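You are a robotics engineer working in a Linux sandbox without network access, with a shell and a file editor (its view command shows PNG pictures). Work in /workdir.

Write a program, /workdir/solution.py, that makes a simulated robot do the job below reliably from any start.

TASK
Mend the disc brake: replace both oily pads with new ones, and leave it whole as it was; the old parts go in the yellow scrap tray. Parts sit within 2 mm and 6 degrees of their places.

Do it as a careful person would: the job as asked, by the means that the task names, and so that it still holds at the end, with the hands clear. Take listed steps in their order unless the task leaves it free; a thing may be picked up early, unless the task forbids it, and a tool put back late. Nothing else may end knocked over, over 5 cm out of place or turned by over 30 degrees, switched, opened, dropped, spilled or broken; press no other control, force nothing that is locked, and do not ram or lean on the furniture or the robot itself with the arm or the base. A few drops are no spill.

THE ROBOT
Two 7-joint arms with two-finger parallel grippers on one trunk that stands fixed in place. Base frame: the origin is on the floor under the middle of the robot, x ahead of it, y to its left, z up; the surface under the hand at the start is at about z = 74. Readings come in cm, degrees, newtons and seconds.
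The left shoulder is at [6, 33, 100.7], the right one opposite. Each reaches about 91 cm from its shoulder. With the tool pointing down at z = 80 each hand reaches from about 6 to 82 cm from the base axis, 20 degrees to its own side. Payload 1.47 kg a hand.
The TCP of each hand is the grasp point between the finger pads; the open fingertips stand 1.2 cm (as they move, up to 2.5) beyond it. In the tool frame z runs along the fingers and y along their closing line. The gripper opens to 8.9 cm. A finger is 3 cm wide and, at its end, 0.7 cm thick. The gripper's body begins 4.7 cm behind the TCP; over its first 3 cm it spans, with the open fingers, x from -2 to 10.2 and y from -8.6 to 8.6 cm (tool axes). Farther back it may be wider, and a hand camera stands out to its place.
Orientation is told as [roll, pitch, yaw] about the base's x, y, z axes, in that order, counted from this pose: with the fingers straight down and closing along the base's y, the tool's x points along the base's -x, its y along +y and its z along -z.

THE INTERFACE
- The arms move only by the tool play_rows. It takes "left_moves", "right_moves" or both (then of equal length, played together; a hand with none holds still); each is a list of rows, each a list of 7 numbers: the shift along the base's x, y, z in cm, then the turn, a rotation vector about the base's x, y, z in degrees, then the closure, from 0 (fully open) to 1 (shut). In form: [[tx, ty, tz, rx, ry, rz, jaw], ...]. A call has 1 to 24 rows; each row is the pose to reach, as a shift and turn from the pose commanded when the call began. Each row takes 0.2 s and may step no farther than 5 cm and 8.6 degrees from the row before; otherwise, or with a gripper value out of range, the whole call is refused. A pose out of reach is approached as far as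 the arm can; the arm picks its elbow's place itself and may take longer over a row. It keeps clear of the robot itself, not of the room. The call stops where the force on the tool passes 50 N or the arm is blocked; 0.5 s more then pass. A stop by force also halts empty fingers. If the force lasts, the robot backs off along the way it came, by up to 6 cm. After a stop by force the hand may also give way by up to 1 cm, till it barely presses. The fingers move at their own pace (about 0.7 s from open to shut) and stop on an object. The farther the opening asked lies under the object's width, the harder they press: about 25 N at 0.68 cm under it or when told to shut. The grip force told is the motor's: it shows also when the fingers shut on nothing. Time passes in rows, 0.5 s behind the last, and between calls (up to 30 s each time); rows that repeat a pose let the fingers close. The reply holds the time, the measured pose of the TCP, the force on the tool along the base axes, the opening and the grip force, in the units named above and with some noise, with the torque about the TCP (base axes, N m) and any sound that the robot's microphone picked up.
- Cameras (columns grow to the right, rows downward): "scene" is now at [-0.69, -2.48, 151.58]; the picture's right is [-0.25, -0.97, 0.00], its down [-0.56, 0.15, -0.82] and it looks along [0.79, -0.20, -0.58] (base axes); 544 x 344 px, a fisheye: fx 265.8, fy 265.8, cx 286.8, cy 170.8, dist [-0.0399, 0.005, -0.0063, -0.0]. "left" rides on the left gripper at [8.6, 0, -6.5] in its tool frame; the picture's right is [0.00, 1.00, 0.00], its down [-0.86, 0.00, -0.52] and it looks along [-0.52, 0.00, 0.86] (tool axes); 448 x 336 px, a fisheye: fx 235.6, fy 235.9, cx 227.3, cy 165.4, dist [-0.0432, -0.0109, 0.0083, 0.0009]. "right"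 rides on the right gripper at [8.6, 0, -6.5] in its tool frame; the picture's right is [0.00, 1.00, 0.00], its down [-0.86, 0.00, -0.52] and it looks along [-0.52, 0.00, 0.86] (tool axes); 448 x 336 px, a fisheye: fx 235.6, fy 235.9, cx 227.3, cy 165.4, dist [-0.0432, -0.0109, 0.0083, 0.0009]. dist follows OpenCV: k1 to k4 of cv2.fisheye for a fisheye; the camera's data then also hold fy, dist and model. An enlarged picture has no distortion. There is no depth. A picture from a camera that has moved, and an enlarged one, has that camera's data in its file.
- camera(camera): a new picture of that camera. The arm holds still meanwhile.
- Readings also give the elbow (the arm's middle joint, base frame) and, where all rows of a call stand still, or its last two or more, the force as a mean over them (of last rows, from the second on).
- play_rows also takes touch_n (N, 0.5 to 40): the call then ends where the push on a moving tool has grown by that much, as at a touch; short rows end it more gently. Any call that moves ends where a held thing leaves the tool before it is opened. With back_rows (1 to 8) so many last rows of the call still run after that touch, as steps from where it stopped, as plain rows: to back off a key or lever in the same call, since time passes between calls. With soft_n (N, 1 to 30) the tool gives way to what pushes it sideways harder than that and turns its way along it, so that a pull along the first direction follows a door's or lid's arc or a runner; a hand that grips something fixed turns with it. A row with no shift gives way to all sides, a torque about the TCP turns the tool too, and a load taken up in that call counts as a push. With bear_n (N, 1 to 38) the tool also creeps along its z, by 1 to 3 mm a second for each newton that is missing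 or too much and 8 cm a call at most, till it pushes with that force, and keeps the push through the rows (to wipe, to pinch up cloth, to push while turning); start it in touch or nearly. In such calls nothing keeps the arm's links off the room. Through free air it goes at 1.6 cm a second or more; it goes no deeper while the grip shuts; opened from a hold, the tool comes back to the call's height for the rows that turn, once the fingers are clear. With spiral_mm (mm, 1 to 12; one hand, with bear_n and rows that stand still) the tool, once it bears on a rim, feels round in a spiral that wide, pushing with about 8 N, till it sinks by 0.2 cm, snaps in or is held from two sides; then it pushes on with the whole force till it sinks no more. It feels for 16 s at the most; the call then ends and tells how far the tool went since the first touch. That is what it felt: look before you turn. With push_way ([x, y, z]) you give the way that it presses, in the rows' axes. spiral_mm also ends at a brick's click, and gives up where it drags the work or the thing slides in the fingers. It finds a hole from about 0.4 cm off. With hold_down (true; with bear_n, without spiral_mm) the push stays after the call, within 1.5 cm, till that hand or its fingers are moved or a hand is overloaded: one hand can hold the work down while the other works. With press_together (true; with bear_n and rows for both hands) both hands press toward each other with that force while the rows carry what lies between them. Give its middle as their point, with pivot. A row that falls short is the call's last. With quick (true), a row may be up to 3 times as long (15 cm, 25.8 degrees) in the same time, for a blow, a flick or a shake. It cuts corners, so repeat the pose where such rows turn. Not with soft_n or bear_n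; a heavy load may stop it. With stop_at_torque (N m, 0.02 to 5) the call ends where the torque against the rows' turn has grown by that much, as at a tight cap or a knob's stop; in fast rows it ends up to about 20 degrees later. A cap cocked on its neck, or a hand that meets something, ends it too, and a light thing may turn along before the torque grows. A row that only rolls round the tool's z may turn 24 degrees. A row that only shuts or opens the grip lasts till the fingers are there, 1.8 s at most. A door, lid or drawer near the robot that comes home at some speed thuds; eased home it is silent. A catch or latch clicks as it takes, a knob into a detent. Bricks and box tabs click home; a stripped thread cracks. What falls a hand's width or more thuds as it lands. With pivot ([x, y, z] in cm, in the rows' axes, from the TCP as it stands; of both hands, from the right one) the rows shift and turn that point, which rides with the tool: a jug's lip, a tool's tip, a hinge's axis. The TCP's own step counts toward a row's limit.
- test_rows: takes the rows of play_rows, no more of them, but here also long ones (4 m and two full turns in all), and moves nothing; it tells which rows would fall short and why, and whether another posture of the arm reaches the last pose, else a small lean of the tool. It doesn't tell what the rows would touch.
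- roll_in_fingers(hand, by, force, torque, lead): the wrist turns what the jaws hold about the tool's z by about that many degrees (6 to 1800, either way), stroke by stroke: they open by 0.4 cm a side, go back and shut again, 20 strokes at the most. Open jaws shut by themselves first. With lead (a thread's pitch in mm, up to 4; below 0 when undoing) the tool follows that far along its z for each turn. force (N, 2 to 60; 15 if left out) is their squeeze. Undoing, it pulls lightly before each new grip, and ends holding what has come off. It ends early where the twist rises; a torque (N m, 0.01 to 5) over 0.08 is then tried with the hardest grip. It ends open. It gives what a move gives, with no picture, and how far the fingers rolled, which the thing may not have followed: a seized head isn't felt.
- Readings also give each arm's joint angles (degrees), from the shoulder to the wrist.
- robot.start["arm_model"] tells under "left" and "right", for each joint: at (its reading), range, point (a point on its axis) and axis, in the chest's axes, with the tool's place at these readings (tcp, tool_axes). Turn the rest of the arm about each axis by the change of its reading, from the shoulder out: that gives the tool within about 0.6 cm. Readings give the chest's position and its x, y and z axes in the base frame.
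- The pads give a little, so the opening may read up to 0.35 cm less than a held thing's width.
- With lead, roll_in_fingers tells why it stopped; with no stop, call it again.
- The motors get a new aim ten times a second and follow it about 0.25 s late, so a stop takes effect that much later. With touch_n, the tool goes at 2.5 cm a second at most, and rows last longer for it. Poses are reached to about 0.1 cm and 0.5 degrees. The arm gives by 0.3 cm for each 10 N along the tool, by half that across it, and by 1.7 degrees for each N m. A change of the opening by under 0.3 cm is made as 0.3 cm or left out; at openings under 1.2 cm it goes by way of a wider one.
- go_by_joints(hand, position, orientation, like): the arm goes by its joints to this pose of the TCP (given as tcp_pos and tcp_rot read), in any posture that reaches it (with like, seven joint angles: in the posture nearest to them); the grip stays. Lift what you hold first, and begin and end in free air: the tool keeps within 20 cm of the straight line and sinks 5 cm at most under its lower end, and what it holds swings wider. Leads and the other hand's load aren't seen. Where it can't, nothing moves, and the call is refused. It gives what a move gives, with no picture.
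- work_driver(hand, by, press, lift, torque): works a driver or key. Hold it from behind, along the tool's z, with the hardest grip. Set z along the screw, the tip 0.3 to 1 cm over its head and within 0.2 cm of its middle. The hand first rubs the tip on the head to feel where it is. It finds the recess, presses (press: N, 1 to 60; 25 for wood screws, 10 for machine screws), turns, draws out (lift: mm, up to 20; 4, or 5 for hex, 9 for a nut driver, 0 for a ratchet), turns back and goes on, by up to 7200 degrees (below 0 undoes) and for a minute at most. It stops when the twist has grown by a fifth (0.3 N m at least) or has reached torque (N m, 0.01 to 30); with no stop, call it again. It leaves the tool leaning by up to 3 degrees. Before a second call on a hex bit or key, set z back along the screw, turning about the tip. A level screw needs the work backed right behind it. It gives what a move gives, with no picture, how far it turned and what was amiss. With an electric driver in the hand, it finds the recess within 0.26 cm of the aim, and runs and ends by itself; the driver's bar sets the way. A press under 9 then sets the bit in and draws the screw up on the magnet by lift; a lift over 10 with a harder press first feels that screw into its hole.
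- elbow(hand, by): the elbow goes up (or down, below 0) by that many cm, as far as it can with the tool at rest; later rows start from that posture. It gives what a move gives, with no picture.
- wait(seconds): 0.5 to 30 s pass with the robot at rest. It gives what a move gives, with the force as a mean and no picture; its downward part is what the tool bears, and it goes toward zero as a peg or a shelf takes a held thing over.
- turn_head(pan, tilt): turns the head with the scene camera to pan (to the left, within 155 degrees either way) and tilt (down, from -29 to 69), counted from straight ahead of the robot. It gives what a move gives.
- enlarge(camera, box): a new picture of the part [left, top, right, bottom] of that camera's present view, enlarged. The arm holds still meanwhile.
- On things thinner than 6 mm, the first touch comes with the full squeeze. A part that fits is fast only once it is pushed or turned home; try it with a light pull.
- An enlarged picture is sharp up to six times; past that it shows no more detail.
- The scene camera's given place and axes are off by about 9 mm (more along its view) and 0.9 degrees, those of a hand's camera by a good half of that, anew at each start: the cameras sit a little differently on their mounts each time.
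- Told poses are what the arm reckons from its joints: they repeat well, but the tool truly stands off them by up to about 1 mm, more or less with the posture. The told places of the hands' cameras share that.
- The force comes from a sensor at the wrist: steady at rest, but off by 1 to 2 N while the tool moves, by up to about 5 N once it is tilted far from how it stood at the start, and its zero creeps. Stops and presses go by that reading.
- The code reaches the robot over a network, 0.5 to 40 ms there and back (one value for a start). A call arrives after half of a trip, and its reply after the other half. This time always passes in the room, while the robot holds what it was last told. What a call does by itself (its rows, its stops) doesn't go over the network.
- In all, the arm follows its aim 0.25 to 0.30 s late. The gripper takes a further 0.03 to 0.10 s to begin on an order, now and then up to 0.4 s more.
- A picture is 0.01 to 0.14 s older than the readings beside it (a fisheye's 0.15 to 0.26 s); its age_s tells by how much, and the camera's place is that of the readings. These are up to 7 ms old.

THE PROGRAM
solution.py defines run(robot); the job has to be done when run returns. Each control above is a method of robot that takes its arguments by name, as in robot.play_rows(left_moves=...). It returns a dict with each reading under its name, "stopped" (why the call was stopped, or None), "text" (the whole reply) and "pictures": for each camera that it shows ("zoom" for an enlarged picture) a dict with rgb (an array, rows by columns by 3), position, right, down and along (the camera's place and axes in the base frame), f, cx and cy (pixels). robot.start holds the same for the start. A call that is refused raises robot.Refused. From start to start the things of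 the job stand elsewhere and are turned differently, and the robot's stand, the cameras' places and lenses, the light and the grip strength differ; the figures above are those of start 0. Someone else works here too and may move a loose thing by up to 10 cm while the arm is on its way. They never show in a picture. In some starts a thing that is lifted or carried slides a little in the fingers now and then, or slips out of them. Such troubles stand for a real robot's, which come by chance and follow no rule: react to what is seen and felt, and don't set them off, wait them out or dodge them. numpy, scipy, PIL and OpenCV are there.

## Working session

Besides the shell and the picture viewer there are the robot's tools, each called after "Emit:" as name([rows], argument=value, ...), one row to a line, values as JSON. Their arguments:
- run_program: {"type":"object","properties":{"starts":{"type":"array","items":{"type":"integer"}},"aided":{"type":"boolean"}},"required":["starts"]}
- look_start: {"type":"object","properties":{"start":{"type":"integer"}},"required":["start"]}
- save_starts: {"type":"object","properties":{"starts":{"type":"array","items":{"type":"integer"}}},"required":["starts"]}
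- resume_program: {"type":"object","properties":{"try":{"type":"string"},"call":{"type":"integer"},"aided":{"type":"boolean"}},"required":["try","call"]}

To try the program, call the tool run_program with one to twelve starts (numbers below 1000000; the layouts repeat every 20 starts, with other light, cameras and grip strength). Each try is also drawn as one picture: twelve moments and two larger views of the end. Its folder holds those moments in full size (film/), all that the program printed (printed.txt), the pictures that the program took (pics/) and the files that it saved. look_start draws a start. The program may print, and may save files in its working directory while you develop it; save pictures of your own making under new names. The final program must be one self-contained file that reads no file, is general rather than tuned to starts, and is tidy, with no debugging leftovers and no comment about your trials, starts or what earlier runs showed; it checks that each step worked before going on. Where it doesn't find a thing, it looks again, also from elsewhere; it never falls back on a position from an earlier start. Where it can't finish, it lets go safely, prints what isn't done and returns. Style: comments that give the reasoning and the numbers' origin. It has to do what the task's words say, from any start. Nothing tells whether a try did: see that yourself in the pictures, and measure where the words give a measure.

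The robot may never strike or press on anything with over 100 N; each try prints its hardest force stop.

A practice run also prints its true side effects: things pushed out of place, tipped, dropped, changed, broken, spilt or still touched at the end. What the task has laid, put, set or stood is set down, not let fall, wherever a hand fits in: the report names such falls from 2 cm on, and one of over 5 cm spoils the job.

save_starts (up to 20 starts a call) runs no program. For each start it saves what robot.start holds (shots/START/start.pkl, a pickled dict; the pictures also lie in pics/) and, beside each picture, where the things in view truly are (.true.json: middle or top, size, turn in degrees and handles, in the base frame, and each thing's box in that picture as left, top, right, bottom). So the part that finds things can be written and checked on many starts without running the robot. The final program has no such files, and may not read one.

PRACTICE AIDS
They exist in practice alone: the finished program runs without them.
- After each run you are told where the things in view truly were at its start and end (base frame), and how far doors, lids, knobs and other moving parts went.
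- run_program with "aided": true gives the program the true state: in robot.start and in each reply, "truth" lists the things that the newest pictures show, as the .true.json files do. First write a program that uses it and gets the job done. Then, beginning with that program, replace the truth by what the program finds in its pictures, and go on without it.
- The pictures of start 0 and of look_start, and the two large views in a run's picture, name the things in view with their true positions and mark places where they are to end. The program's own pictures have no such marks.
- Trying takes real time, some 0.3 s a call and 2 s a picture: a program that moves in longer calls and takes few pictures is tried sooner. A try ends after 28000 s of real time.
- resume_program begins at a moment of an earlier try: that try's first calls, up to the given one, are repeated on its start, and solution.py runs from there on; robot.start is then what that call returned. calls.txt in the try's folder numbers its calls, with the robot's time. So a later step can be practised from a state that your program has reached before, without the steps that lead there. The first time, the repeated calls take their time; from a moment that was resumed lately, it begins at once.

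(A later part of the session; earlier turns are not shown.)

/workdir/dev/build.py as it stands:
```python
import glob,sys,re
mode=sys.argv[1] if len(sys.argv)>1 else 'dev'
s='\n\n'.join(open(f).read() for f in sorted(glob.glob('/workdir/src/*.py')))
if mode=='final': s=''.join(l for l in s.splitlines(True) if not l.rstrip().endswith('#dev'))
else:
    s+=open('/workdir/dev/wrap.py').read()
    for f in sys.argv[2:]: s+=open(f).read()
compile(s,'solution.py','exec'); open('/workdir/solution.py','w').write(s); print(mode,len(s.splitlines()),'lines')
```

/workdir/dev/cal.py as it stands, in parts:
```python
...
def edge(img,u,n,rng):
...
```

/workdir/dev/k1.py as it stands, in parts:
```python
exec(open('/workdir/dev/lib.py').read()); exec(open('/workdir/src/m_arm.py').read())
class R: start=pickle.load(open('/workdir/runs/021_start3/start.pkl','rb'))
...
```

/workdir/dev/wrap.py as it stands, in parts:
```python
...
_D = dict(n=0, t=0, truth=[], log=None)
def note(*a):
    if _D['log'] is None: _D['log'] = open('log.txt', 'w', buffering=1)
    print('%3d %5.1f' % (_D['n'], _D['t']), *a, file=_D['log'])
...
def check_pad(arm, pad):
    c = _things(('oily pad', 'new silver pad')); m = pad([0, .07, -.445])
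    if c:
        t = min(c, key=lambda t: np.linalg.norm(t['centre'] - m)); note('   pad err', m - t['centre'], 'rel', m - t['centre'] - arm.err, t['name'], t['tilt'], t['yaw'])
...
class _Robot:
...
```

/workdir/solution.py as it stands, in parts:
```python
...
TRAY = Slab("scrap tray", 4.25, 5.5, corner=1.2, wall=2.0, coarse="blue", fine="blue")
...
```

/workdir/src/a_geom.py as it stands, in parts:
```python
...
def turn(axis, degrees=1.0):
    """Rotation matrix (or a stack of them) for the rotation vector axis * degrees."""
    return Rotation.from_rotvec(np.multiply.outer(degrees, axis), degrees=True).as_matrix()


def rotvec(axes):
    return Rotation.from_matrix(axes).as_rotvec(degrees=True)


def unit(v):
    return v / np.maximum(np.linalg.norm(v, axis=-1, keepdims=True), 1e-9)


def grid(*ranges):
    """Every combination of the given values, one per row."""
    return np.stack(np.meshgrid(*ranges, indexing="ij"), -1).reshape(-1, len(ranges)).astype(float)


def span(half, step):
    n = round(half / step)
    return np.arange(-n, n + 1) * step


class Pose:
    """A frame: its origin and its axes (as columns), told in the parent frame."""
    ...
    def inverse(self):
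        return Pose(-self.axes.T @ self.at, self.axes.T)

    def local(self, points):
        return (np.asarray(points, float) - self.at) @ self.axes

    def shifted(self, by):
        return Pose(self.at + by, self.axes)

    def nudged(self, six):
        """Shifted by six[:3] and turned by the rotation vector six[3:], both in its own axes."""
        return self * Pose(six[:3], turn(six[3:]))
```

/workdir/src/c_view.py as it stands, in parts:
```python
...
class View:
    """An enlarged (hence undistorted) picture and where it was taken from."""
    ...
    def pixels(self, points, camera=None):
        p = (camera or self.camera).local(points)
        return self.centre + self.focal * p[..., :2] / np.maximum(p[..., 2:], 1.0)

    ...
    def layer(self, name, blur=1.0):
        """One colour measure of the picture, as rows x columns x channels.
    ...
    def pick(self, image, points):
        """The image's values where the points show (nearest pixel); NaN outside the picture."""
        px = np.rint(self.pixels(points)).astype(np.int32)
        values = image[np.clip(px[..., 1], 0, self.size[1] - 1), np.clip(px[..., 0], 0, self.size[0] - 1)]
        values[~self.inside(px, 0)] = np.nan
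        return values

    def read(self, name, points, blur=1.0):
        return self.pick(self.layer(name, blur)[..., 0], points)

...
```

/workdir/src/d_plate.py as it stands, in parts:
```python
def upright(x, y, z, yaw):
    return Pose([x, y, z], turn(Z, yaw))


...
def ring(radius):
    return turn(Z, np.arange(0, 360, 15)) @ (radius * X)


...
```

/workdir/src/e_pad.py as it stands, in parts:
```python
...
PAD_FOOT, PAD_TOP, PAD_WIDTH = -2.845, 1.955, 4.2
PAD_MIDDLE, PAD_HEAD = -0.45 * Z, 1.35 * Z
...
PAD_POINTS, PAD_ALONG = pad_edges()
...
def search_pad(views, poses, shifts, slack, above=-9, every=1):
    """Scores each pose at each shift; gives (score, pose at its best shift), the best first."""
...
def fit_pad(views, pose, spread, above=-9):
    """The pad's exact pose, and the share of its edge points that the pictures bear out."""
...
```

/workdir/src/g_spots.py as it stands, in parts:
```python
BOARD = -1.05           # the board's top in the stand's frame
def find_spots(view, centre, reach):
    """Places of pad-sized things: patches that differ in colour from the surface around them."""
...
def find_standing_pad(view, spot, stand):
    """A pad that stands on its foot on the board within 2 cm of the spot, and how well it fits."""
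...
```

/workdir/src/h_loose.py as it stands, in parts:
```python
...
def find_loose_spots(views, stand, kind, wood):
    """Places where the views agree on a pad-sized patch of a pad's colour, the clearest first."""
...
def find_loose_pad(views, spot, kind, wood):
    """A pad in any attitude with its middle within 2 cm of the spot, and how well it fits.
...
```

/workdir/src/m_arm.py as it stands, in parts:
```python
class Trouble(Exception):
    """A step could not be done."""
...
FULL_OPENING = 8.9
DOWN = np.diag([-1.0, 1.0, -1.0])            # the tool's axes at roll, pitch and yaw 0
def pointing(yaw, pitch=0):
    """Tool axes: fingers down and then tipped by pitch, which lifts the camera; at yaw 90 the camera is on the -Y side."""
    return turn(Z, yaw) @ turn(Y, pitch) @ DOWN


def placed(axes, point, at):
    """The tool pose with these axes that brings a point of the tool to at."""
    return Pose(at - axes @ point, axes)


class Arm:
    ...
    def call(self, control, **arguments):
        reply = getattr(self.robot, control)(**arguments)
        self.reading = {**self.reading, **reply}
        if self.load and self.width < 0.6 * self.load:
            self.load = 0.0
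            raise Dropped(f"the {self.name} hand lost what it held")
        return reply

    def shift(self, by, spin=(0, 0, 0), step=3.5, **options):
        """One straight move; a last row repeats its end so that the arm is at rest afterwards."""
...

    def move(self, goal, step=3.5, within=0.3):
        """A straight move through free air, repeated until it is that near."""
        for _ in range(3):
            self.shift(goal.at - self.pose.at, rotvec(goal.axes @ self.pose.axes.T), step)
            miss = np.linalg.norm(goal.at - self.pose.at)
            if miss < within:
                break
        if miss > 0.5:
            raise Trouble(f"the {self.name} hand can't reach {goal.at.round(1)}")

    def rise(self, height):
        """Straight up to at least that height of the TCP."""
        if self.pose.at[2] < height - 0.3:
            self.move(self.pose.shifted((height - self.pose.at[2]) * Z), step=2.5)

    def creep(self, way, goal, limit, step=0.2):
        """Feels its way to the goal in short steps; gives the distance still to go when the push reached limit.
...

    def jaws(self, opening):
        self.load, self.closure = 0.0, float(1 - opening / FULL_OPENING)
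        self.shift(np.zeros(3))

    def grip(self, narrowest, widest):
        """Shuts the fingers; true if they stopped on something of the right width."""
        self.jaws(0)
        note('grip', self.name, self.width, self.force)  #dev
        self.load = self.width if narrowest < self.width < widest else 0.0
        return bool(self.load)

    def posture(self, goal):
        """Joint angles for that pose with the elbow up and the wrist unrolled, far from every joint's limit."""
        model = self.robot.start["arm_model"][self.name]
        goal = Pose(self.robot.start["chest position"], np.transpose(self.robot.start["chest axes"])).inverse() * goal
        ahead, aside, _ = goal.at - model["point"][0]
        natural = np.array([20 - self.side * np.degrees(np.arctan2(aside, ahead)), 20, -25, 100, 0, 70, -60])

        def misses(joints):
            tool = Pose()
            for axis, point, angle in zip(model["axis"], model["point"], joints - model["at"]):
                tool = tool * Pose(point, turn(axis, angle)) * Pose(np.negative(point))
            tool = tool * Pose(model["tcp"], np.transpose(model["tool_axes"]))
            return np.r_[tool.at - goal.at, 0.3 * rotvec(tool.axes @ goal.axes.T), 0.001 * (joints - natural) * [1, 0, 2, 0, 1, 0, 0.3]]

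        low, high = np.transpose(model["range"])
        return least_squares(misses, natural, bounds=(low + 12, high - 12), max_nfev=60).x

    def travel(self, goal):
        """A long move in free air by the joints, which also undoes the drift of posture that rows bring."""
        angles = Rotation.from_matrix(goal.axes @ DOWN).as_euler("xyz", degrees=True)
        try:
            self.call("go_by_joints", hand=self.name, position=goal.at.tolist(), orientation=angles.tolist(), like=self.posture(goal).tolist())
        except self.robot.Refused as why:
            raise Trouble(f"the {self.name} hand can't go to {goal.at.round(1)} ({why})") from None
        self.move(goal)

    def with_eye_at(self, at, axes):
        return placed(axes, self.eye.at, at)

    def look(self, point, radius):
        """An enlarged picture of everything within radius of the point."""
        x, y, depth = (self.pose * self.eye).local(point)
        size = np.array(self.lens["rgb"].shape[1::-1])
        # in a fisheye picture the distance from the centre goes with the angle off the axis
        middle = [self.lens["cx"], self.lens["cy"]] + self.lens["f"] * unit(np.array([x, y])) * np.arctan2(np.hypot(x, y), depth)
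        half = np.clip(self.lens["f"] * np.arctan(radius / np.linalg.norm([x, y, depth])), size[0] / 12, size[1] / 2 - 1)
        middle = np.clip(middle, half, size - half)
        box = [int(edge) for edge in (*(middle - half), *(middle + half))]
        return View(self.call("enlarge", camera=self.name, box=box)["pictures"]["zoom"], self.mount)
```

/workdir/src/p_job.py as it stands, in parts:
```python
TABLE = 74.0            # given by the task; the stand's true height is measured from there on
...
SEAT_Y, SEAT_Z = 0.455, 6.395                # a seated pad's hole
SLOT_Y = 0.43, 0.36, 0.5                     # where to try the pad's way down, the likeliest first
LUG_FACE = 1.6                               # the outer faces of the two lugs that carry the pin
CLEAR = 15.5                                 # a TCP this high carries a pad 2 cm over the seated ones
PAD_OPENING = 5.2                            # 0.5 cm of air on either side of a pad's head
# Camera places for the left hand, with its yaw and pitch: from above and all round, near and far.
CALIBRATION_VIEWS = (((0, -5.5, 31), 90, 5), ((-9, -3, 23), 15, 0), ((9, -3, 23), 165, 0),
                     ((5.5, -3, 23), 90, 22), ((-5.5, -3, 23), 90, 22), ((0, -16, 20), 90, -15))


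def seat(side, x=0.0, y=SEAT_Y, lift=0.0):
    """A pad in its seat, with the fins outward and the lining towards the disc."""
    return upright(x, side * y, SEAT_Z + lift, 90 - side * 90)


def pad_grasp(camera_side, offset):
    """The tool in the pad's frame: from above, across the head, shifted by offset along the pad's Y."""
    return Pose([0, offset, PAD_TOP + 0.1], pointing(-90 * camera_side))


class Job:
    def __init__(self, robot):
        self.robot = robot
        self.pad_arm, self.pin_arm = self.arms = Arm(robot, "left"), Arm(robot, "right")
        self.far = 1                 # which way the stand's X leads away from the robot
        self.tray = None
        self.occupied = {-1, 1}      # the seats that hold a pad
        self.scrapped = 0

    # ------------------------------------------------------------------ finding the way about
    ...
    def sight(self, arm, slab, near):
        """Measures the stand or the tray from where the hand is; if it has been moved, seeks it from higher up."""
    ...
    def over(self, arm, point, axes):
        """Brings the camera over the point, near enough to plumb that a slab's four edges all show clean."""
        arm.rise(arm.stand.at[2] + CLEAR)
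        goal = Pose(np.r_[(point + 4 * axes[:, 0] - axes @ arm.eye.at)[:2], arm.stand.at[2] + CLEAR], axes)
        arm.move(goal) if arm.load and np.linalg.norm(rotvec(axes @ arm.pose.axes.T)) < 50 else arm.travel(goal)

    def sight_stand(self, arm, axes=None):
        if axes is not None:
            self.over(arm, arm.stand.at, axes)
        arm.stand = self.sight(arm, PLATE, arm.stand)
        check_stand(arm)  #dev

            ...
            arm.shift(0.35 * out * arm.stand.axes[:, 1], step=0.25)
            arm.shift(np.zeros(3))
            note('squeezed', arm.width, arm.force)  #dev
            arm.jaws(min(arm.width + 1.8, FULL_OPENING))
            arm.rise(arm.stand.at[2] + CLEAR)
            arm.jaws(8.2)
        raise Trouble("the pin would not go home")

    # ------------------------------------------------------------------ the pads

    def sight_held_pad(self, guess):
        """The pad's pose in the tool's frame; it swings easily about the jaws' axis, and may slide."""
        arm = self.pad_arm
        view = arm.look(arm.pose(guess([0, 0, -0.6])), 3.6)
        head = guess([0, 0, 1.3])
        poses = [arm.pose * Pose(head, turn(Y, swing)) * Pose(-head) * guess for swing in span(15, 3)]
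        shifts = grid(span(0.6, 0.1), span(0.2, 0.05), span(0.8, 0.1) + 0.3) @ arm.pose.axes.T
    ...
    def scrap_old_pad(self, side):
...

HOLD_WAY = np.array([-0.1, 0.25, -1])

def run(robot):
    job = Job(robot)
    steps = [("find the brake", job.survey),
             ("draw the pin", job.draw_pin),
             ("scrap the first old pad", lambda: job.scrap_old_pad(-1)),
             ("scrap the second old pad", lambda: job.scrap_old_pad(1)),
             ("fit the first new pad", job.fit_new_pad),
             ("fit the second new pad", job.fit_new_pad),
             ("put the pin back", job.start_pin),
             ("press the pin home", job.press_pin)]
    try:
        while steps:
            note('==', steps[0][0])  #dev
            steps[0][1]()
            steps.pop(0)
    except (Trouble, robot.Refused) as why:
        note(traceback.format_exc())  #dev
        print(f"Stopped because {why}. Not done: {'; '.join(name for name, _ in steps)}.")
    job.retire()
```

```bash
cd /workdir; cat > src/n_grasp.py <<'E'
PAD_OPENING = 5.2                            # 0.5 cm of air on either side of a pad's head
PAD_SIDES = {"head": (2.03, 0.75, 1.95), "body": (1.585, -2.8, -0.7)}      # half width, and from what height to what height


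def fingertips(opening):
    """How far the fingertips stand beyond the TCP: they swing on links, from 1.2 cm when open to 2.45 when shut."""
    return 2.45 - 1.25 * (opening / FULL_OPENING) ** 2


def hand_points(opening):
    """The underside of the hand: two fingers that thicken towards their knuckles, and the body with 0.5 cm to spare."""
    tip = fingertips(opening)
    x, side, up, outer = grid(span(1.5, 0.5), [-1, 1], np.arange(0, 6.6, 0.5), [0, 0.5, 1]).T
    fingers = np.column_stack([x, side * (opening / 2 + outer * np.interp(up, [0, 3.5, 6.5], [0.7, 1.6, 5.5])), tip - up])
    return np.r_[fingers, grid(np.arange(-2, 10.3, 0.6), span(3.5, 0.5), [-4.2])]


def clearance(points, boxes, margin):
    """How far the points could sink before one meets a box, each given by the pose of its top and its half sides."""
    return min(np.min(z[(abs(x) < half_x + margin) & (abs(y) < half_y + margin)], initial=99)
               for top, half_x, half_y in boxes for x, y, z in [top.local(points).T])


def swing(held):
    """By how many degrees a held pad's foot has swung from straight ahead of the fingers towards the camera."""
    return np.degrees(np.arctan2(-held.axes[0, 2], -held.axes[2, 2]))


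def plan_grasps(pad, boxes):
    """Ways to come straight down on a pad in any attitude and take it by its side edges.

    Gives (bite, part, tool pose), where bite is the share of those edges that lies 0.3 cm deep between the fingers."""
    hand, tip = hand_points(PAD_OPENING), fingertips(PAD_OPENING)
    pad = pad.shifted(np.clip(-clearance(pad(PAD_POINTS), boxes, -0.3), 0, 0.4) * Z)      # its height is the least sure
    for part, (half, low, high) in PAD_SIDES.items():
        edges = pad(grid([-half, half], [0], np.linspace(low, high, 12)))
        for side, pitch, offset in grid([-1, 1], [-15, 0, 15, 30, 45], span(1, 0.5)):
            across = side * pad.axes[:, 0]
            ahead = unit(across[2] * across - Z)
            axes = np.column_stack([np.cross(across, ahead), across, ahead]) @ turn(Y, pitch)
            tool = placed(axes, [offset, 0, tip - 0.6], edges.mean(0))
            tool = tool.shifted(max(0, -clearance(tool(hand), boxes, 0.3)) * Z)
            x, _, z = tool.local(edges).T
            bite = (np.clip((tip - z) / 0.3, 0, 1) * (abs(x) < 1.4)).reshape(2, -1).mean(1).min()
            yield bite - 0.002 * abs(pitch) - 0.05 * abs(offset), part, tool
E
python3 - <<'E'
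p='src/m_arm.py'; s=open(p).read()
old=s[s.index("    def posture(self, goal):"):s.index("    def with_eye_at")]
new='''    def posture(self, goal):
        """Joint angles for that pose with the elbow up, far from every joint's limit; and by how much they miss it."""
        model = self.robot.start["arm_model"][self.name]
        goal = Pose(self.robot.start["chest position"], np.transpose(self.robot.start["chest axes"])).inverse() * goal
        ahead, aside, _ = goal.at - model["point"][0]
        yaw = np.degrees(np.arctan2(-goal.axes[0, 1], goal.axes[1, 1]))
        roll = np.clip((self.side * yaw + 30) % 360 - 180, -160, 160)         # the last joint reads -60 at yaw 90
        natural = np.array([20 - self.side * np.degrees(np.arctan2(aside, ahead)), 20, -25, 100, 0, 70, roll])

        def misses(joints):
            tool = Pose()
            for axis, point, angle in zip(model["axis"], model["point"], joints - model["at"]):
                tool = tool * Pose(point, turn(axis, angle)) * Pose(np.negative(point))
            tool = tool * Pose(model["tcp"], np.transpose(model["tool_axes"]))
            return np.r_[tool.at - goal.at, 0.3 * rotvec(tool.axes @ goal.axes.T), 0.001 * (joints - natural) * [1, 0, 2, 0, 1, 0, 0.3]]

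        low, high = np.transpose(model["range"])
        found = least_squares(misses, natural, bounds=(low + 12, high - 12), max_nfev=60)
        return found.x, np.linalg.norm(found.fun[:6])

    def travel(self, goal):
        """A long move in free air by the joints, which also undoes the drift of posture that rows bring."""
        angles = Rotation.from_matrix(goal.axes @ DOWN).as_euler("xyz", degrees=True)
        try:
            self.call("go_by_joints", hand=self.name, position=goal.at.tolist(), orientation=angles.tolist(), like=self.posture(goal)[0].tolist())
        except self.robot.Refused as why:
            raise Trouble(f"the {self.name} hand can't go to {goal.at.round(1)} ({why})") from None
        self.move(goal)

'''
s=s.replace(old,new)
s=s.replace('''    def move(self, goal, step=3.5, within=0.3):
        """A straight move through free air, repeated until it is that near."""
        for _ in range(3):
            self.shift(goal.at - self.pose.at, rotvec(goal.axes @ self.pose.axes.T), step)
''','''    def towards(self, goal, step=3.5, **options):
        """Straight to the goal, or as near as the arm reaches."""
        self.shift(goal.at - self.pose.at, rotvec(goal.axes @ self.pose.axes.T), step, **options)

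    def move(self, goal, step=3.5, within=0.3):
        """A straight move through free air, repeated until it is that near."""
        for _ in range(3):
            self.towards(goal, step)
''')
s=s.replace('''    def jaws(self, opening):''','''    def lower(self, goal):
        """Straight down to 0.4 cm under the goal, or to a light touch; gives how far above the goal it stopped."""
        self.towards(goal.shifted(0.8 * Z), step=1, touch_n=6)
        if self.pose.at[2] < goal.at[2] + 1:
            self.creep(-Z, goal.at - 0.4 * Z, limit=2)
        return self.pose.at[2] - goal.at[2]

    def jaws(self, opening):''')
s=s.replace('''        return View(self.call("enlarge", camera=self.name, box=box)["pictures"]["zoom"], self.mount)''',
'''        view = View(self.call("enlarge", camera=self.name, box=box)["pictures"]["zoom"], self.mount)
        view.finger_row = view.pixels(self.pose([2.2, 0, 2.6]))[1]          # no finger shows above this row
        return view''')
open(p,'w').write(s)

p='src/p_job.py'; s=open(p).read()
s=s.replace("PAD_OPENING = 5.2                            # 0.5 cm of air on either side of a pad's head\n","")
s=s.replace('''((0, -16, 20), 90, -15))
''','''((0, -16, 20), 90, -15))
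# Camera places round a thing that is sought, with the hand's pitch; the second near set is for a second look.
WIDE_VIEWS = ((-6, -5, 27), 8), ((6, -5, 27), 8), ((0, 6, 27), 35)
NEAR_VIEWS = ((((-6, -3, 22), 10), ((6, -3, 22), 10), ((0, 6, 23.5), 35)),
              (((-8, 3, 22), 20), ((8, 3, 22), 20), ((0, -7, 20), 0)))
# Half sides and top of the board's fixed obstacles: plate, caliper (two boxes), its ears and its lugs.
BRAKE_BOXES = (6, 6, 0), (1.5, 2.2, 5.55), (2.7, 1.7, 5.55), (4.4, 1, 5), (0.7, LUG_FACE, 7)
''')
s=s.replace('''        self.scrapped = 0
''','''        self.covered = 0.0           # square cm of the tray's floor that the old pads cover
        self.standing = []           # where new pads were seen to stand
        self.blocks = []             # the emptied blocks that new pads stood in
        self.pin = None              # the pin's pose in the frame of the hand that holds it
        self.held = None             # the same for a pad
''')
a=s.index("    # ------------------------------------------------------------------ the pads")
b=s.index("HOLD_WAY = ")
new='''    # ------------------------------------------------------------------ seeing and taking pads

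    def sight_held_pad(self):
        """Measures how the pad sits in the hand; it swings easily about the jaws' axis, and may slide."""
        arm, guess = self.pad_arm, self.held
        for reach, radius in ((15, 3.6), (120, 6)):
            view = arm.look(arm.pose(guess([0, 0, -0.6])), radius)
            poses = [arm.pose * Pose(guess(PAD_HEAD), turn(Y, by)) * Pose(-guess(PAD_HEAD)) * guess for by in span(reach, 3)]
            shifts = grid(span(0.6, 0.1), span(0.2, 0.05), span(0.8, 0.1) + 0.3) @ arm.pose.axes.T
            pad, agreement = fit_pad([view], search_pad([view], poses, shifts, 0.08)[0][1], [0.3, 0.3, 0.3, 5, 0.5, 0.5])
            held = arm.pose.inverse() * pad
            note('held', held(PAD_HEAD), 'swing %.0f' % swing(held), rotvec(guess.axes.T @ held.axes), '%.2f' % agreement); check_pad(arm, pad)  #dev
            if agreement > 0.5:
                self.held = held
                return
            arm.shift(2 * Z)
        raise Trouble("the pad in the hand can't be made out")

    def sight_seats(self):
        """The seats in which a pad is seen. Only its head stands clear of the caliper and the other pad."""
        arm, filled = self.pad_arm, set()
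        arm.jaws(PAD_OPENING)
        self.sight_stand(arm, arm.stand.axes @ pointing(90))
        view = arm.look(arm.stand([0, 0, SEAT_Z + 1]), 3.5)
        for side in (-1, 1):
            pose = arm.stand * seat(side)
            rough = search_pad([view], [pose], grid(*[span(0.2, 0.04)] * 3), 0.05, above=1.5)[0][1]
            pad, agreement = fit_pad([view], rough, [0.1, 0.1, 0.1, 3, 2, 2], above=1.5)
            off = pose.inverse() * pad
            note('seat', side, off.at, rotvec(off.axes), '%.2f' % agreement)  #dev
            if agreement > 0.5 and np.linalg.norm(off(PAD_TOP * Z) - PAD_TOP * Z) < 0.4:
                filled.add(side)
        return filled

    def take_upright_pad(self, pad, grasp):
        """Grips the pad across its head and lifts it straight up; true if it came along."""
        arm = self.pad_arm
        goal = pad * grasp
        arm.move(goal.nudged([0, 0, -3.5, 0, 0, 0]), within=0.15)
        arm.move(goal, step=1.5, within=0.1)
        if not arm.grip(PAD_WIDTH - 0.35, PAD_WIDTH + 0.2):
            arm.jaws(PAD_OPENING)
            arm.move(goal.nudged([0, 0, -3.5, 0, 0, 0]))
            return False
        self.held = grasp.inverse()
        arm.move(arm.pose.shifted(3.2 * Z), step=1.0)
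        return True

    def take_seated_pad(self):
        """Takes an old pad out of the caliper; false if none is left there."""
        for _ in range(4):
            self.occupied |= self.sight_seats()          # one that slipped from the hand may have fallen back in
            if not self.occupied:
                return False
            side = min(self.occupied)
            self.occupied.remove(side)
            # The two heads are equally wide, so beside the other pad the fingers take this one with their edge.
            if self.take_upright_pad(self.pad_arm.stand * seat(side), pad_grasp(-side, 1.0 if self.occupied else 0.0)):
                return True
        raise Trouble("an old pad could not be gripped")

    def take_standing_pad(self):
        """Takes a new pad out of its block; false if none is seen standing.

        The one nearest to the brake goes first, so that the other is not under the hand's camera."""
        arm = self.pad_arm
        axes = arm.stand.axes @ pointing(90)
        for y in (14, 20):
            centre = arm.stand * Pose([0, y, 0])
            arm.rise(arm.stand.at[2] + CLEAR)
            arm.travel(arm.with_eye_at(centre([0, -6, 27]), axes))
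            view = arm.look(centre.at, 17)
            wood = np.nanmedian(view.read("warm", arm.stand(ring(8.6)), 2))
            spots = [spot for spot in find_spots(view, centre, 14)
                     if (abs(view.read("warm", spot + ring(3.2) - Z, 2) - wood) < 0.25).mean() > 0.7
                     and not any(np.linalg.norm(spot - block.at) < 2 for block in self.blocks)]
            note('spots', [arm.stand.local(spot).round(1).tolist() for spot in spots])  #dev
            self.standing = sorted(spots, key=lambda spot: np.linalg.norm(spot - arm.stand.at))
            while self.standing:
                spot = self.standing.pop(0)
                arm.move(Pose(spot + 13 * Z, axes))
                pad, agreement = find_standing_pad(arm.look(spot + 1.5 * Z, 4.8), spot, arm.stand)
                note('new pad', arm.stand.local(pad.at), '%.2f' % agreement); check_pad(arm, pad)  #dev
                if agreement > 0.55:
                    fins = 1 if pad.axes[:, 1] @ arm.stand.axes[:, 1] > 0 else -1
                    self.blocks.append(Pose(pad([0, -0.1, PAD_FOOT]), arm.stand.axes))
                    if self.take_upright_pad(pad, pad_grasp(-fins, 1.0 if self.occupied else 0.0)):
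                        return True
                    self.blocks.pop()
        return False

    # ------------------------------------------------------------------ pads that have slipped from the hand

    def obstacles(self):
        """What stands on the table, as boxes for clearance()."""
        stand = self.pad_arm.stand
        boxes = [(stand * Pose([0, 0, top]), half_x, half_y) for half_x, half_y, top in BRAKE_BOXES]
        boxes += [(stand * Pose([0, 0, BOARD - 0.9]), 99, 99),                    # the table
                  (stand * Pose([-2 * self.far, 0, BOARD]), 10.7, 22.7),
                  (stand * Pose([23 * self.far, 0, 8]), 9.5, 30),                 # the leaflet
                  (self.tray * Pose([0, 0, TRAY_FLOOR]), *TRAY.half)]
        boxes += [(self.tray * Pose(way * np.r_[TRAY.half, 0]), *np.maximum(abs(way[1::-1]) * TRAY.half, 0.15)) for way in (X, -X, Y, -Y)]
        boxes += [(stand * Pose([0, 0.62 * side, SEAT_Z + PAD_TOP]), 2.05, 0.25) for side in self.occupied]
        boxes += [(block * Pose([0, 0, 1.3]), 1.4, 0.8) for block in self.blocks]
        return boxes + [(Pose(spot + 3.75 * Z, stand.axes), 2.05, 0.8) for spot in self.standing]

    def look_round(self, arm, point, places, radius):
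        """Pictures of the point from several sides."""
        base = arm.stand.local(point)
        base[2] = max(base[2] - 2, 0)
        views = []
        for eye, pitch in places:
            arm.towards(arm.with_eye_at(arm.stand(base + eye), arm.stand.axes @ pointing(90, pitch)))
            views.append(arm.look(point, radius))
        return views

    def in_place(self, points):
        """Whether the points lie in the tray, or where a pad is known to sit or stand."""
        stand, middle = self.pad_arm.stand, np.mean(points, 0)
        return ((abs(self.tray.local(points))[:, :2] < TRAY.half + 0.2).all()
                or any(np.linalg.norm((middle - spot)[:2]) < 1.2 for spot in self.standing)
                or any(np.linalg.norm(middle - (stand * seat(side))(PAD_MIDDLE)) < 0.5 for side in self.occupied))

    def find_loose(self, kind):
        """A pad of that kind that lies or leans where it does not belong, the nearest to the brake first; or None."""
        arm, tried = self.pad_arm, []
        self.sight_stand(arm, arm.stand.axes @ pointing(90))
        side = 1 if kind == "new" else -1                # the blocks are on one side of the brake, the tray on the other
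        for centre in ([0, 10 * side, 0], [-10 * self.far, 4 * side, 0], [0, -10 * side, 0]):
            views = self.look_round(arm, arm.stand(centre), WIDE_VIEWS, 16)
            wood = np.nanmedian([view.pick(view.layer("any", 2), arm.stand(ring(9) - Z)) for view in views], axis=(0, 1))
            for spot in sorted(find_loose_spots(views, arm.stand, kind, wood)[:5], key=lambda spot: np.linalg.norm((spot - arm.stand.at)[:2])):
                if (arm.stand.local(spot)[0] * self.far > 11.5 or any(np.linalg.norm(spot - other) < 2 for other in tried)
                        or (kind == "oily" and self.in_place(spot + ring(1.8))) or (kind == "new" and self.in_place(spot + ring(9)))):
                    continue
                tried.append(spot)
                for places in NEAR_VIEWS:
                    pad, agreement = find_loose_pad(self.look_round(arm, spot, places, 6), spot, kind, wood)
                    note('>> loose', kind, arm.stand.local(pad(PAD_MIDDLE)), 'foot', -pad.axes[:, 2] @ arm.stand.axes, 'fins %.1f' % pad.axes[2, 1], '%.2f' % agreement); check_pad(arm, pad)  #dev
                    if agreement > 0.54:
                        if kind == "new" or not self.in_place(pad(grid([-1.6, 1.6], [0], [PAD_FOOT, PAD_TOP]))):
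                            return pad
                        break
        return None

    def take_loose_pad(self, kind):
        """Picks up a pad that has been dropped or laid aside; false if none is seen."""
        arm, failed = self.pad_arm, []
        for _ in range(5):
            pad = self.find_loose(kind)
            if pad is None:
                return False

            def merit(plan):
                bite, part, tool = plan
                held = tool.inverse() * pad
                # A new pad that can't be straightened from this grasp has to be laid down and taken again.
                detour = kind == "new" and (part == "body" or not STRAIGHTENS[0] < swing(held) < STRAIGHTENS[1])
                return min(bite, 0.3 + 0.2 * bite) - 0.25 * detour - 0.3 * sum(part == was and abs(swing(held) - by) < 10 for was, by in failed)

            plans = sorted((plan for plan in plan_grasps(pad, self.obstacles()) if plan[0] > 0.05), key=merit, reverse=True)
            bite, part, goal = next((plan for plan in plans if arm.posture(plan[2])[1] < 0.1), (0, None, None))
            if goal is None:
                raise Trouble(f"no grasp is open to the {kind} pad that lies at {pad.at.round(1)}")
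            self.held = goal.inverse() * pad
            note('>> plan', part, 'bite %.2f swing %.0f' % (bite, swing(self.held)), 'head', self.held(PAD_HEAD), 'z', goal.axes[:, 2], 'x', goal.axes[:, 0])  #dev
            failed.append((part, swing(self.held)))
            self.fly(arm, goal)
            above = arm.lower(goal)
            note('>> lowered to %.2f' % above, arm.force)  #dev
            if above < 0.9 and arm.grip(2.8, PAD_WIDTH + 0.2):
                self.held = arm.pose.inverse() * pad
                arm.shift(Z, step=0.3)
                arm.rise(max(arm.pose.at[2] + 3, arm.stand.at[2] + CLEAR))
                self.sight_held_pad()
                return True
            arm.jaws(PAD_OPENING)
        raise Trouble(f"the loose {kind} pad could not be gripped")

    def fly(self, arm, goal):
        """To straight above the goal, turned like it; a move by the joints may sag, so it keeps 4 cm more."""
        height = arm.stand.at[2] + CLEAR + 4
        arm.rise(height)
        arm.travel(Pose(np.r_[goal.at[:2], height], goal.axes))

    def straighten(self):
        """Swings the held pad to hang straight ahead of the fingers, by its foot against the side of an empty block.

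        The pad turns between the fingers at about 2 N. It starts at most 50 degrees off plumb, so that the block can push it."""
        arm, block = self.pad_arm, self.blocks[-1]
        way = -np.sign(swing(self.held))                 # along Y: the way the foot points
        axes = pointing(90, np.clip(-swing(self.held) - 15 * way, -15, 60))
        start = block * placed(axes, self.held(PAD_FOOT * Z), [0, -1.6 * way, 0.65])
        self.fly(arm, start)
        arm.move(start.shifted(3 * Z))
        self.sight_held_pad()
        arm.move(block * placed(axes, self.held(PAD_FOOT * Z), [0, -1.6 * way, 0.65]), step=1, within=0.15)
        head = arm.pose(self.held(PAD_HEAD))
        arm.shift(block([0, -0.85 * way, 0.65 + PAD_HEAD[2] - PAD_FOOT]) - head, rotvec(block.axes @ pointing(90) @ arm.pose.axes.T),
                  step=0.3, pivot=(head - arm.pose.at).tolist(), touch_n=12)
        note('>> pivoted', arm.force, arm.width, block.local(arm.pose(self.held(PAD_HEAD))))  #dev
        self.held = Pose(self.held(PAD_HEAD), turn(Y, -swing(self.held)) @ self.held.axes) * Pose(-PAD_HEAD)
        arm.shift(block.axes @ [0, -0.6 * way, 3], step=1)
        self.sight_held_pad()

    # ------------------------------------------------------------------ putting pads where they belong

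    def lay_down(self, middle, upper_half=False):
        """Lays the held pad on the level surface at the pose middle, as flat as the hand allows.

        It lies along the pose's Y with its head near the origin; with upper_half, its foot is there instead."""
        arm = self.pad_arm
        pitch = max((-15, 0, 15, 30, 45), key=lambda pitch: abs(np.sin(np.radians(swing(self.held) + pitch))) + 0.004 * pitch)
        foot = 0.1 if upper_half else -4.5 * np.sign(swing(self.held) + pitch)

        def tool():
            pose = placed(pointing(90, pitch), self.held(PAD_FOOT * Z), foot * Y)
            return middle * pose.shifted(-pose(np.r_[hand_points(arm.width), self.held(PAD_POINTS)])[:, 2].min() * Z)

        if np.linalg.norm(rotvec(tool().axes @ arm.pose.axes.T)) > 60:
            self.fly(arm, tool())
        arm.move(tool().shifted(2.5 * Z))
        self.sight_held_pad()
        note('laid from %.2f' % arm.lower(tool()), pitch)  #dev
        arm.jaws(arm.width + 0.65)
        arm.move(arm.pose.shifted(9 * Z))
        arm.jaws(PAD_OPENING)

    def lay_aside(self):
        """On the free front of the board, where the hand has room on all sides to take it again."""
        arm = self.pad_arm
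        self.lay_down(arm.stand * upright(-8.5 * self.far, 13, BOARD, 90 * self.far * (1 if swing(self.held) > -22 else -1)))

    def sight_tray(self):
        """Measures the tray; gives the area that dark parts cover in either half of it, in square cm."""
        arm = self.pad_arm
        self.over(arm, self.tray.at, arm.stand.axes @ pointing(90))
        self.tray = self.sight(arm, TRAY, Pose(np.r_[self.tray.at[:2], arm.stand.at[2] + 0.95], self.tray.axes))
        if self.tray.axes[:, 1] @ arm.stand.axes[:, 1] < 0:
            self.tray = self.tray * upright(0, 0, 0, 180)
        floor = grid(span(3.6, 0.1), span(4.9, 0.1), [TRAY_FLOOR + 0.2])
        blue = arm.look(self.tray.at, 7.5).read("blue", self.tray(floor))
        dark = blue > 0.55 * np.nanpercentile(blue, 20)
        note('tray', self.tray.at, np.array([0.01 * dark[floor[:, 1] * half > 0].sum() for half in (-1, 1)]))  #dev
        return [0.01 * dark[floor[:, 1] * half > 0].sum() for half in (-1, 1)]

    def scrap_old_pads(self):
        astray = False               # whether one may lie elsewhere than in a seat or the tray
        for _ in range(10):
            try:
                if not (astray and self.take_loose_pad("oily")) and not self.take_seated_pad():
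                    break
                before = self.sight_tray()
                self.lay_down(self.tray * Pose(TRAY_FLOOR * Z), before[0] > before[1] + 3 and abs(swing(self.held)) < 15)
                self.covered = sum(self.sight_tray())
                astray = self.covered < sum(before) + 8          # a whole pad covers 13.5 square cm
            except Dropped:
                note('>> dropped old', self.pad_arm.stand.local(self.pad_arm.pose.at))  #dev
                self.pad_arm.jaws(PAD_OPENING)
                astray = True
        else:
            raise Trouble("the old pads keep slipping from the hand")

    def insert_pad(self):
        """Lowers the held pad into the free seat that needs the least turning of the hand."""
        arm = self.pad_arm
        side = 1 if (pointing(90) @ self.held.axes)[1, 1] > 0 else -1
        side = -side if side in self.occupied else side

        def tool(**place):
            return arm.stand * seat(side, **place) * self.held.inverse()

        x, y = 0.0, SLOT_Y[0]
        for attempt in range(1, 9):
            self.sight_stand(arm, tool().axes)
            self.sight_held_pad()
            # The foot comes down between the lugs near the middle, where it has 0.3 cm to spare
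            # on either side, and only then moves out to pass between the disc and the piston.
            arm.move(tool(y=0.25, lift=5.8))
            self.sight_held_pad()
            arm.move(tool(y=0.25, lift=4.0), within=0.15)
            arm.move(tool(y=0.25, lift=3.2), step=0.5, within=0.15)
            torque, force = arm.torque, arm.force
            lift = arm.creep(-Z, tool(x=x, y=y, lift=-0.3).at, limit=4.5) - 0.3
            note('pad stopped at %.2f' % lift, arm.force - force, arm.torque - torque)  #dev
            if lift < 1.4:           # past every edge; where the fingers meet the other pad, it slides the rest of the way
                arm.jaws(PAD_OPENING)
                return
            push, torque = (arm.force - force) @ arm.stand.axes, (arm.torque - torque) @ arm.stand.axes
            if lift > 1.87:
                # On the caliper's top: the slot is only 0.1 cm wider than the pad. The torque tells which corner rests.
                x -= 0.06 * np.sign(-self.held(PAD_FOOT * Z)[2] * push[0] - torque[1])
            else:
                y = SLOT_Y[attempt % 3]
            arm.shift(3 * Z, step=1)
        raise Trouble("a new pad would not go into its slot")

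    def fit_new_pad(self):
        arm = self.pad_arm
        for attempt in range(8):
            try:
                if not (attempt and self.take_loose_pad("new") or self.take_standing_pad() or self.take_loose_pad("new")):
                    raise Trouble("no new pad is to be seen")
                self.sight_held_pad()
                by_head = arm.width > PAD_WIDTH - 0.5
                for _ in range(2):
                    if by_head and self.blocks and abs(swing(self.held)) > 8 and STRAIGHTENS[0] - 8 < swing(self.held) < STRAIGHTENS[1] + 8:
                        self.straighten()
                if by_head and abs(swing(self.held)) < 15:
                    self.insert_pad()
                else:
                    self.lay_aside()
            except Dropped:
                note('>> dropped new', arm.stand.local(arm.pose.at))  #dev
            filled = self.sight_seats() - self.occupied
            self.occupied |= filled
            if filled:
                return
        raise Trouble("a new pad could not be brought into its seat")

    def retire(self):
        for arm in self.arms:
            arm.shift(max(0, TABLE + 18 - arm.pose.at[2]) * Z, step=2.5)


STRAIGHTENS = -108, 55
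TRAY_FLOOR = -1.6
'''
s=s[:a]+new+s[b:]
s=s.replace('''             ("scrap the first old pad", lambda: job.scrap_old_pad(-1)),
             ("scrap the second old pad", lambda: job.scrap_old_pad(1)),
''','''             ("scrap the old pads", job.scrap_old_pads),
''')
s=s.replace("arm.move(goal) if arm.load and np.linalg.norm(rotvec(axes @ arm.pose.axes.T)) < 50 else arm.travel(goal)",
"""if not arm.load:
            arm.travel(goal)
            return
        if np.linalg.norm(rotvec(axes @ arm.pose.axes.T)) > 50:
            self.fly(arm, goal)
        arm.move(goal)""")
open(p,'w').write(s)
E
python3 dev/build.py dev
```

```text
dev 1408 lines
```

```bash
cd /workdir; cat > dev/inject.py <<'E'

# dev only: lets go of a carried thing at a random point of its way
import random, zlib
PLAN = dict(old=0.8, new=0.8, pin=0.0)
_get = _Robot.__getattr__
def _inject(self, name):
    plain = _get(self, name)
    if name != 'play_rows': return plain
    def call(**kw):
        I = _D.setdefault('inj', dict(rnd=random.Random(zlib.crc32(self._r.start['pictures']['left']['rgb'].tobytes()) + SALT), left=None, right=None, n={}))
        key = [k for k in kw if k.endswith('_moves')][0]; job = _D['job']; arm = [a for a in job.arms if a.name == key[:-6]][0]
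        if not arm.load: I[arm.name] = None; return plain(**kw)
        kind = 'pin' if arm is job.pin_arm else 'new' if job.blocks else 'old'
        if I[arm.name] is None:
            n = I['n'][kind] = I['n'].get(kind, 0) + 1
            I[arm.name] = I['rnd'].uniform(*REACH[kind]) if I['rnd'].random() < PLAN[kind] * 0.75 ** (n - 1) else 1e9
        rows = np.array(kw[key]); path = np.linalg.norm(rows[:, :3], axis=1)
        if len(kw) > 1 or path[-1] < max(I[arm.name], 1.5): I[arm.name] -= path[-1]; return plain(**kw)
        k = min(int(np.argmax(path >= I[arm.name])), len(rows) - 2); I[arm.name] = None
        rows = rows[:k + 2]; rows[k:, 6] = 1 - (arm.load + 0.9) / FULL_OPENING
        note('>> INJECT', kind)
        plain(**{key: rows.tolist()}); return plain(**{key: [[0, 0, 0, 0, 0, 0, 1.0]] * 2})
    return call
_Robot.__getattr__ = _inject
REACH = dict(old=(1, 32), new=(1, 28), pin=(5, 70)); SALT = 0
E
python3 dev/build.py dev dev/inject.py
```

```text
dev 1433 lines
```

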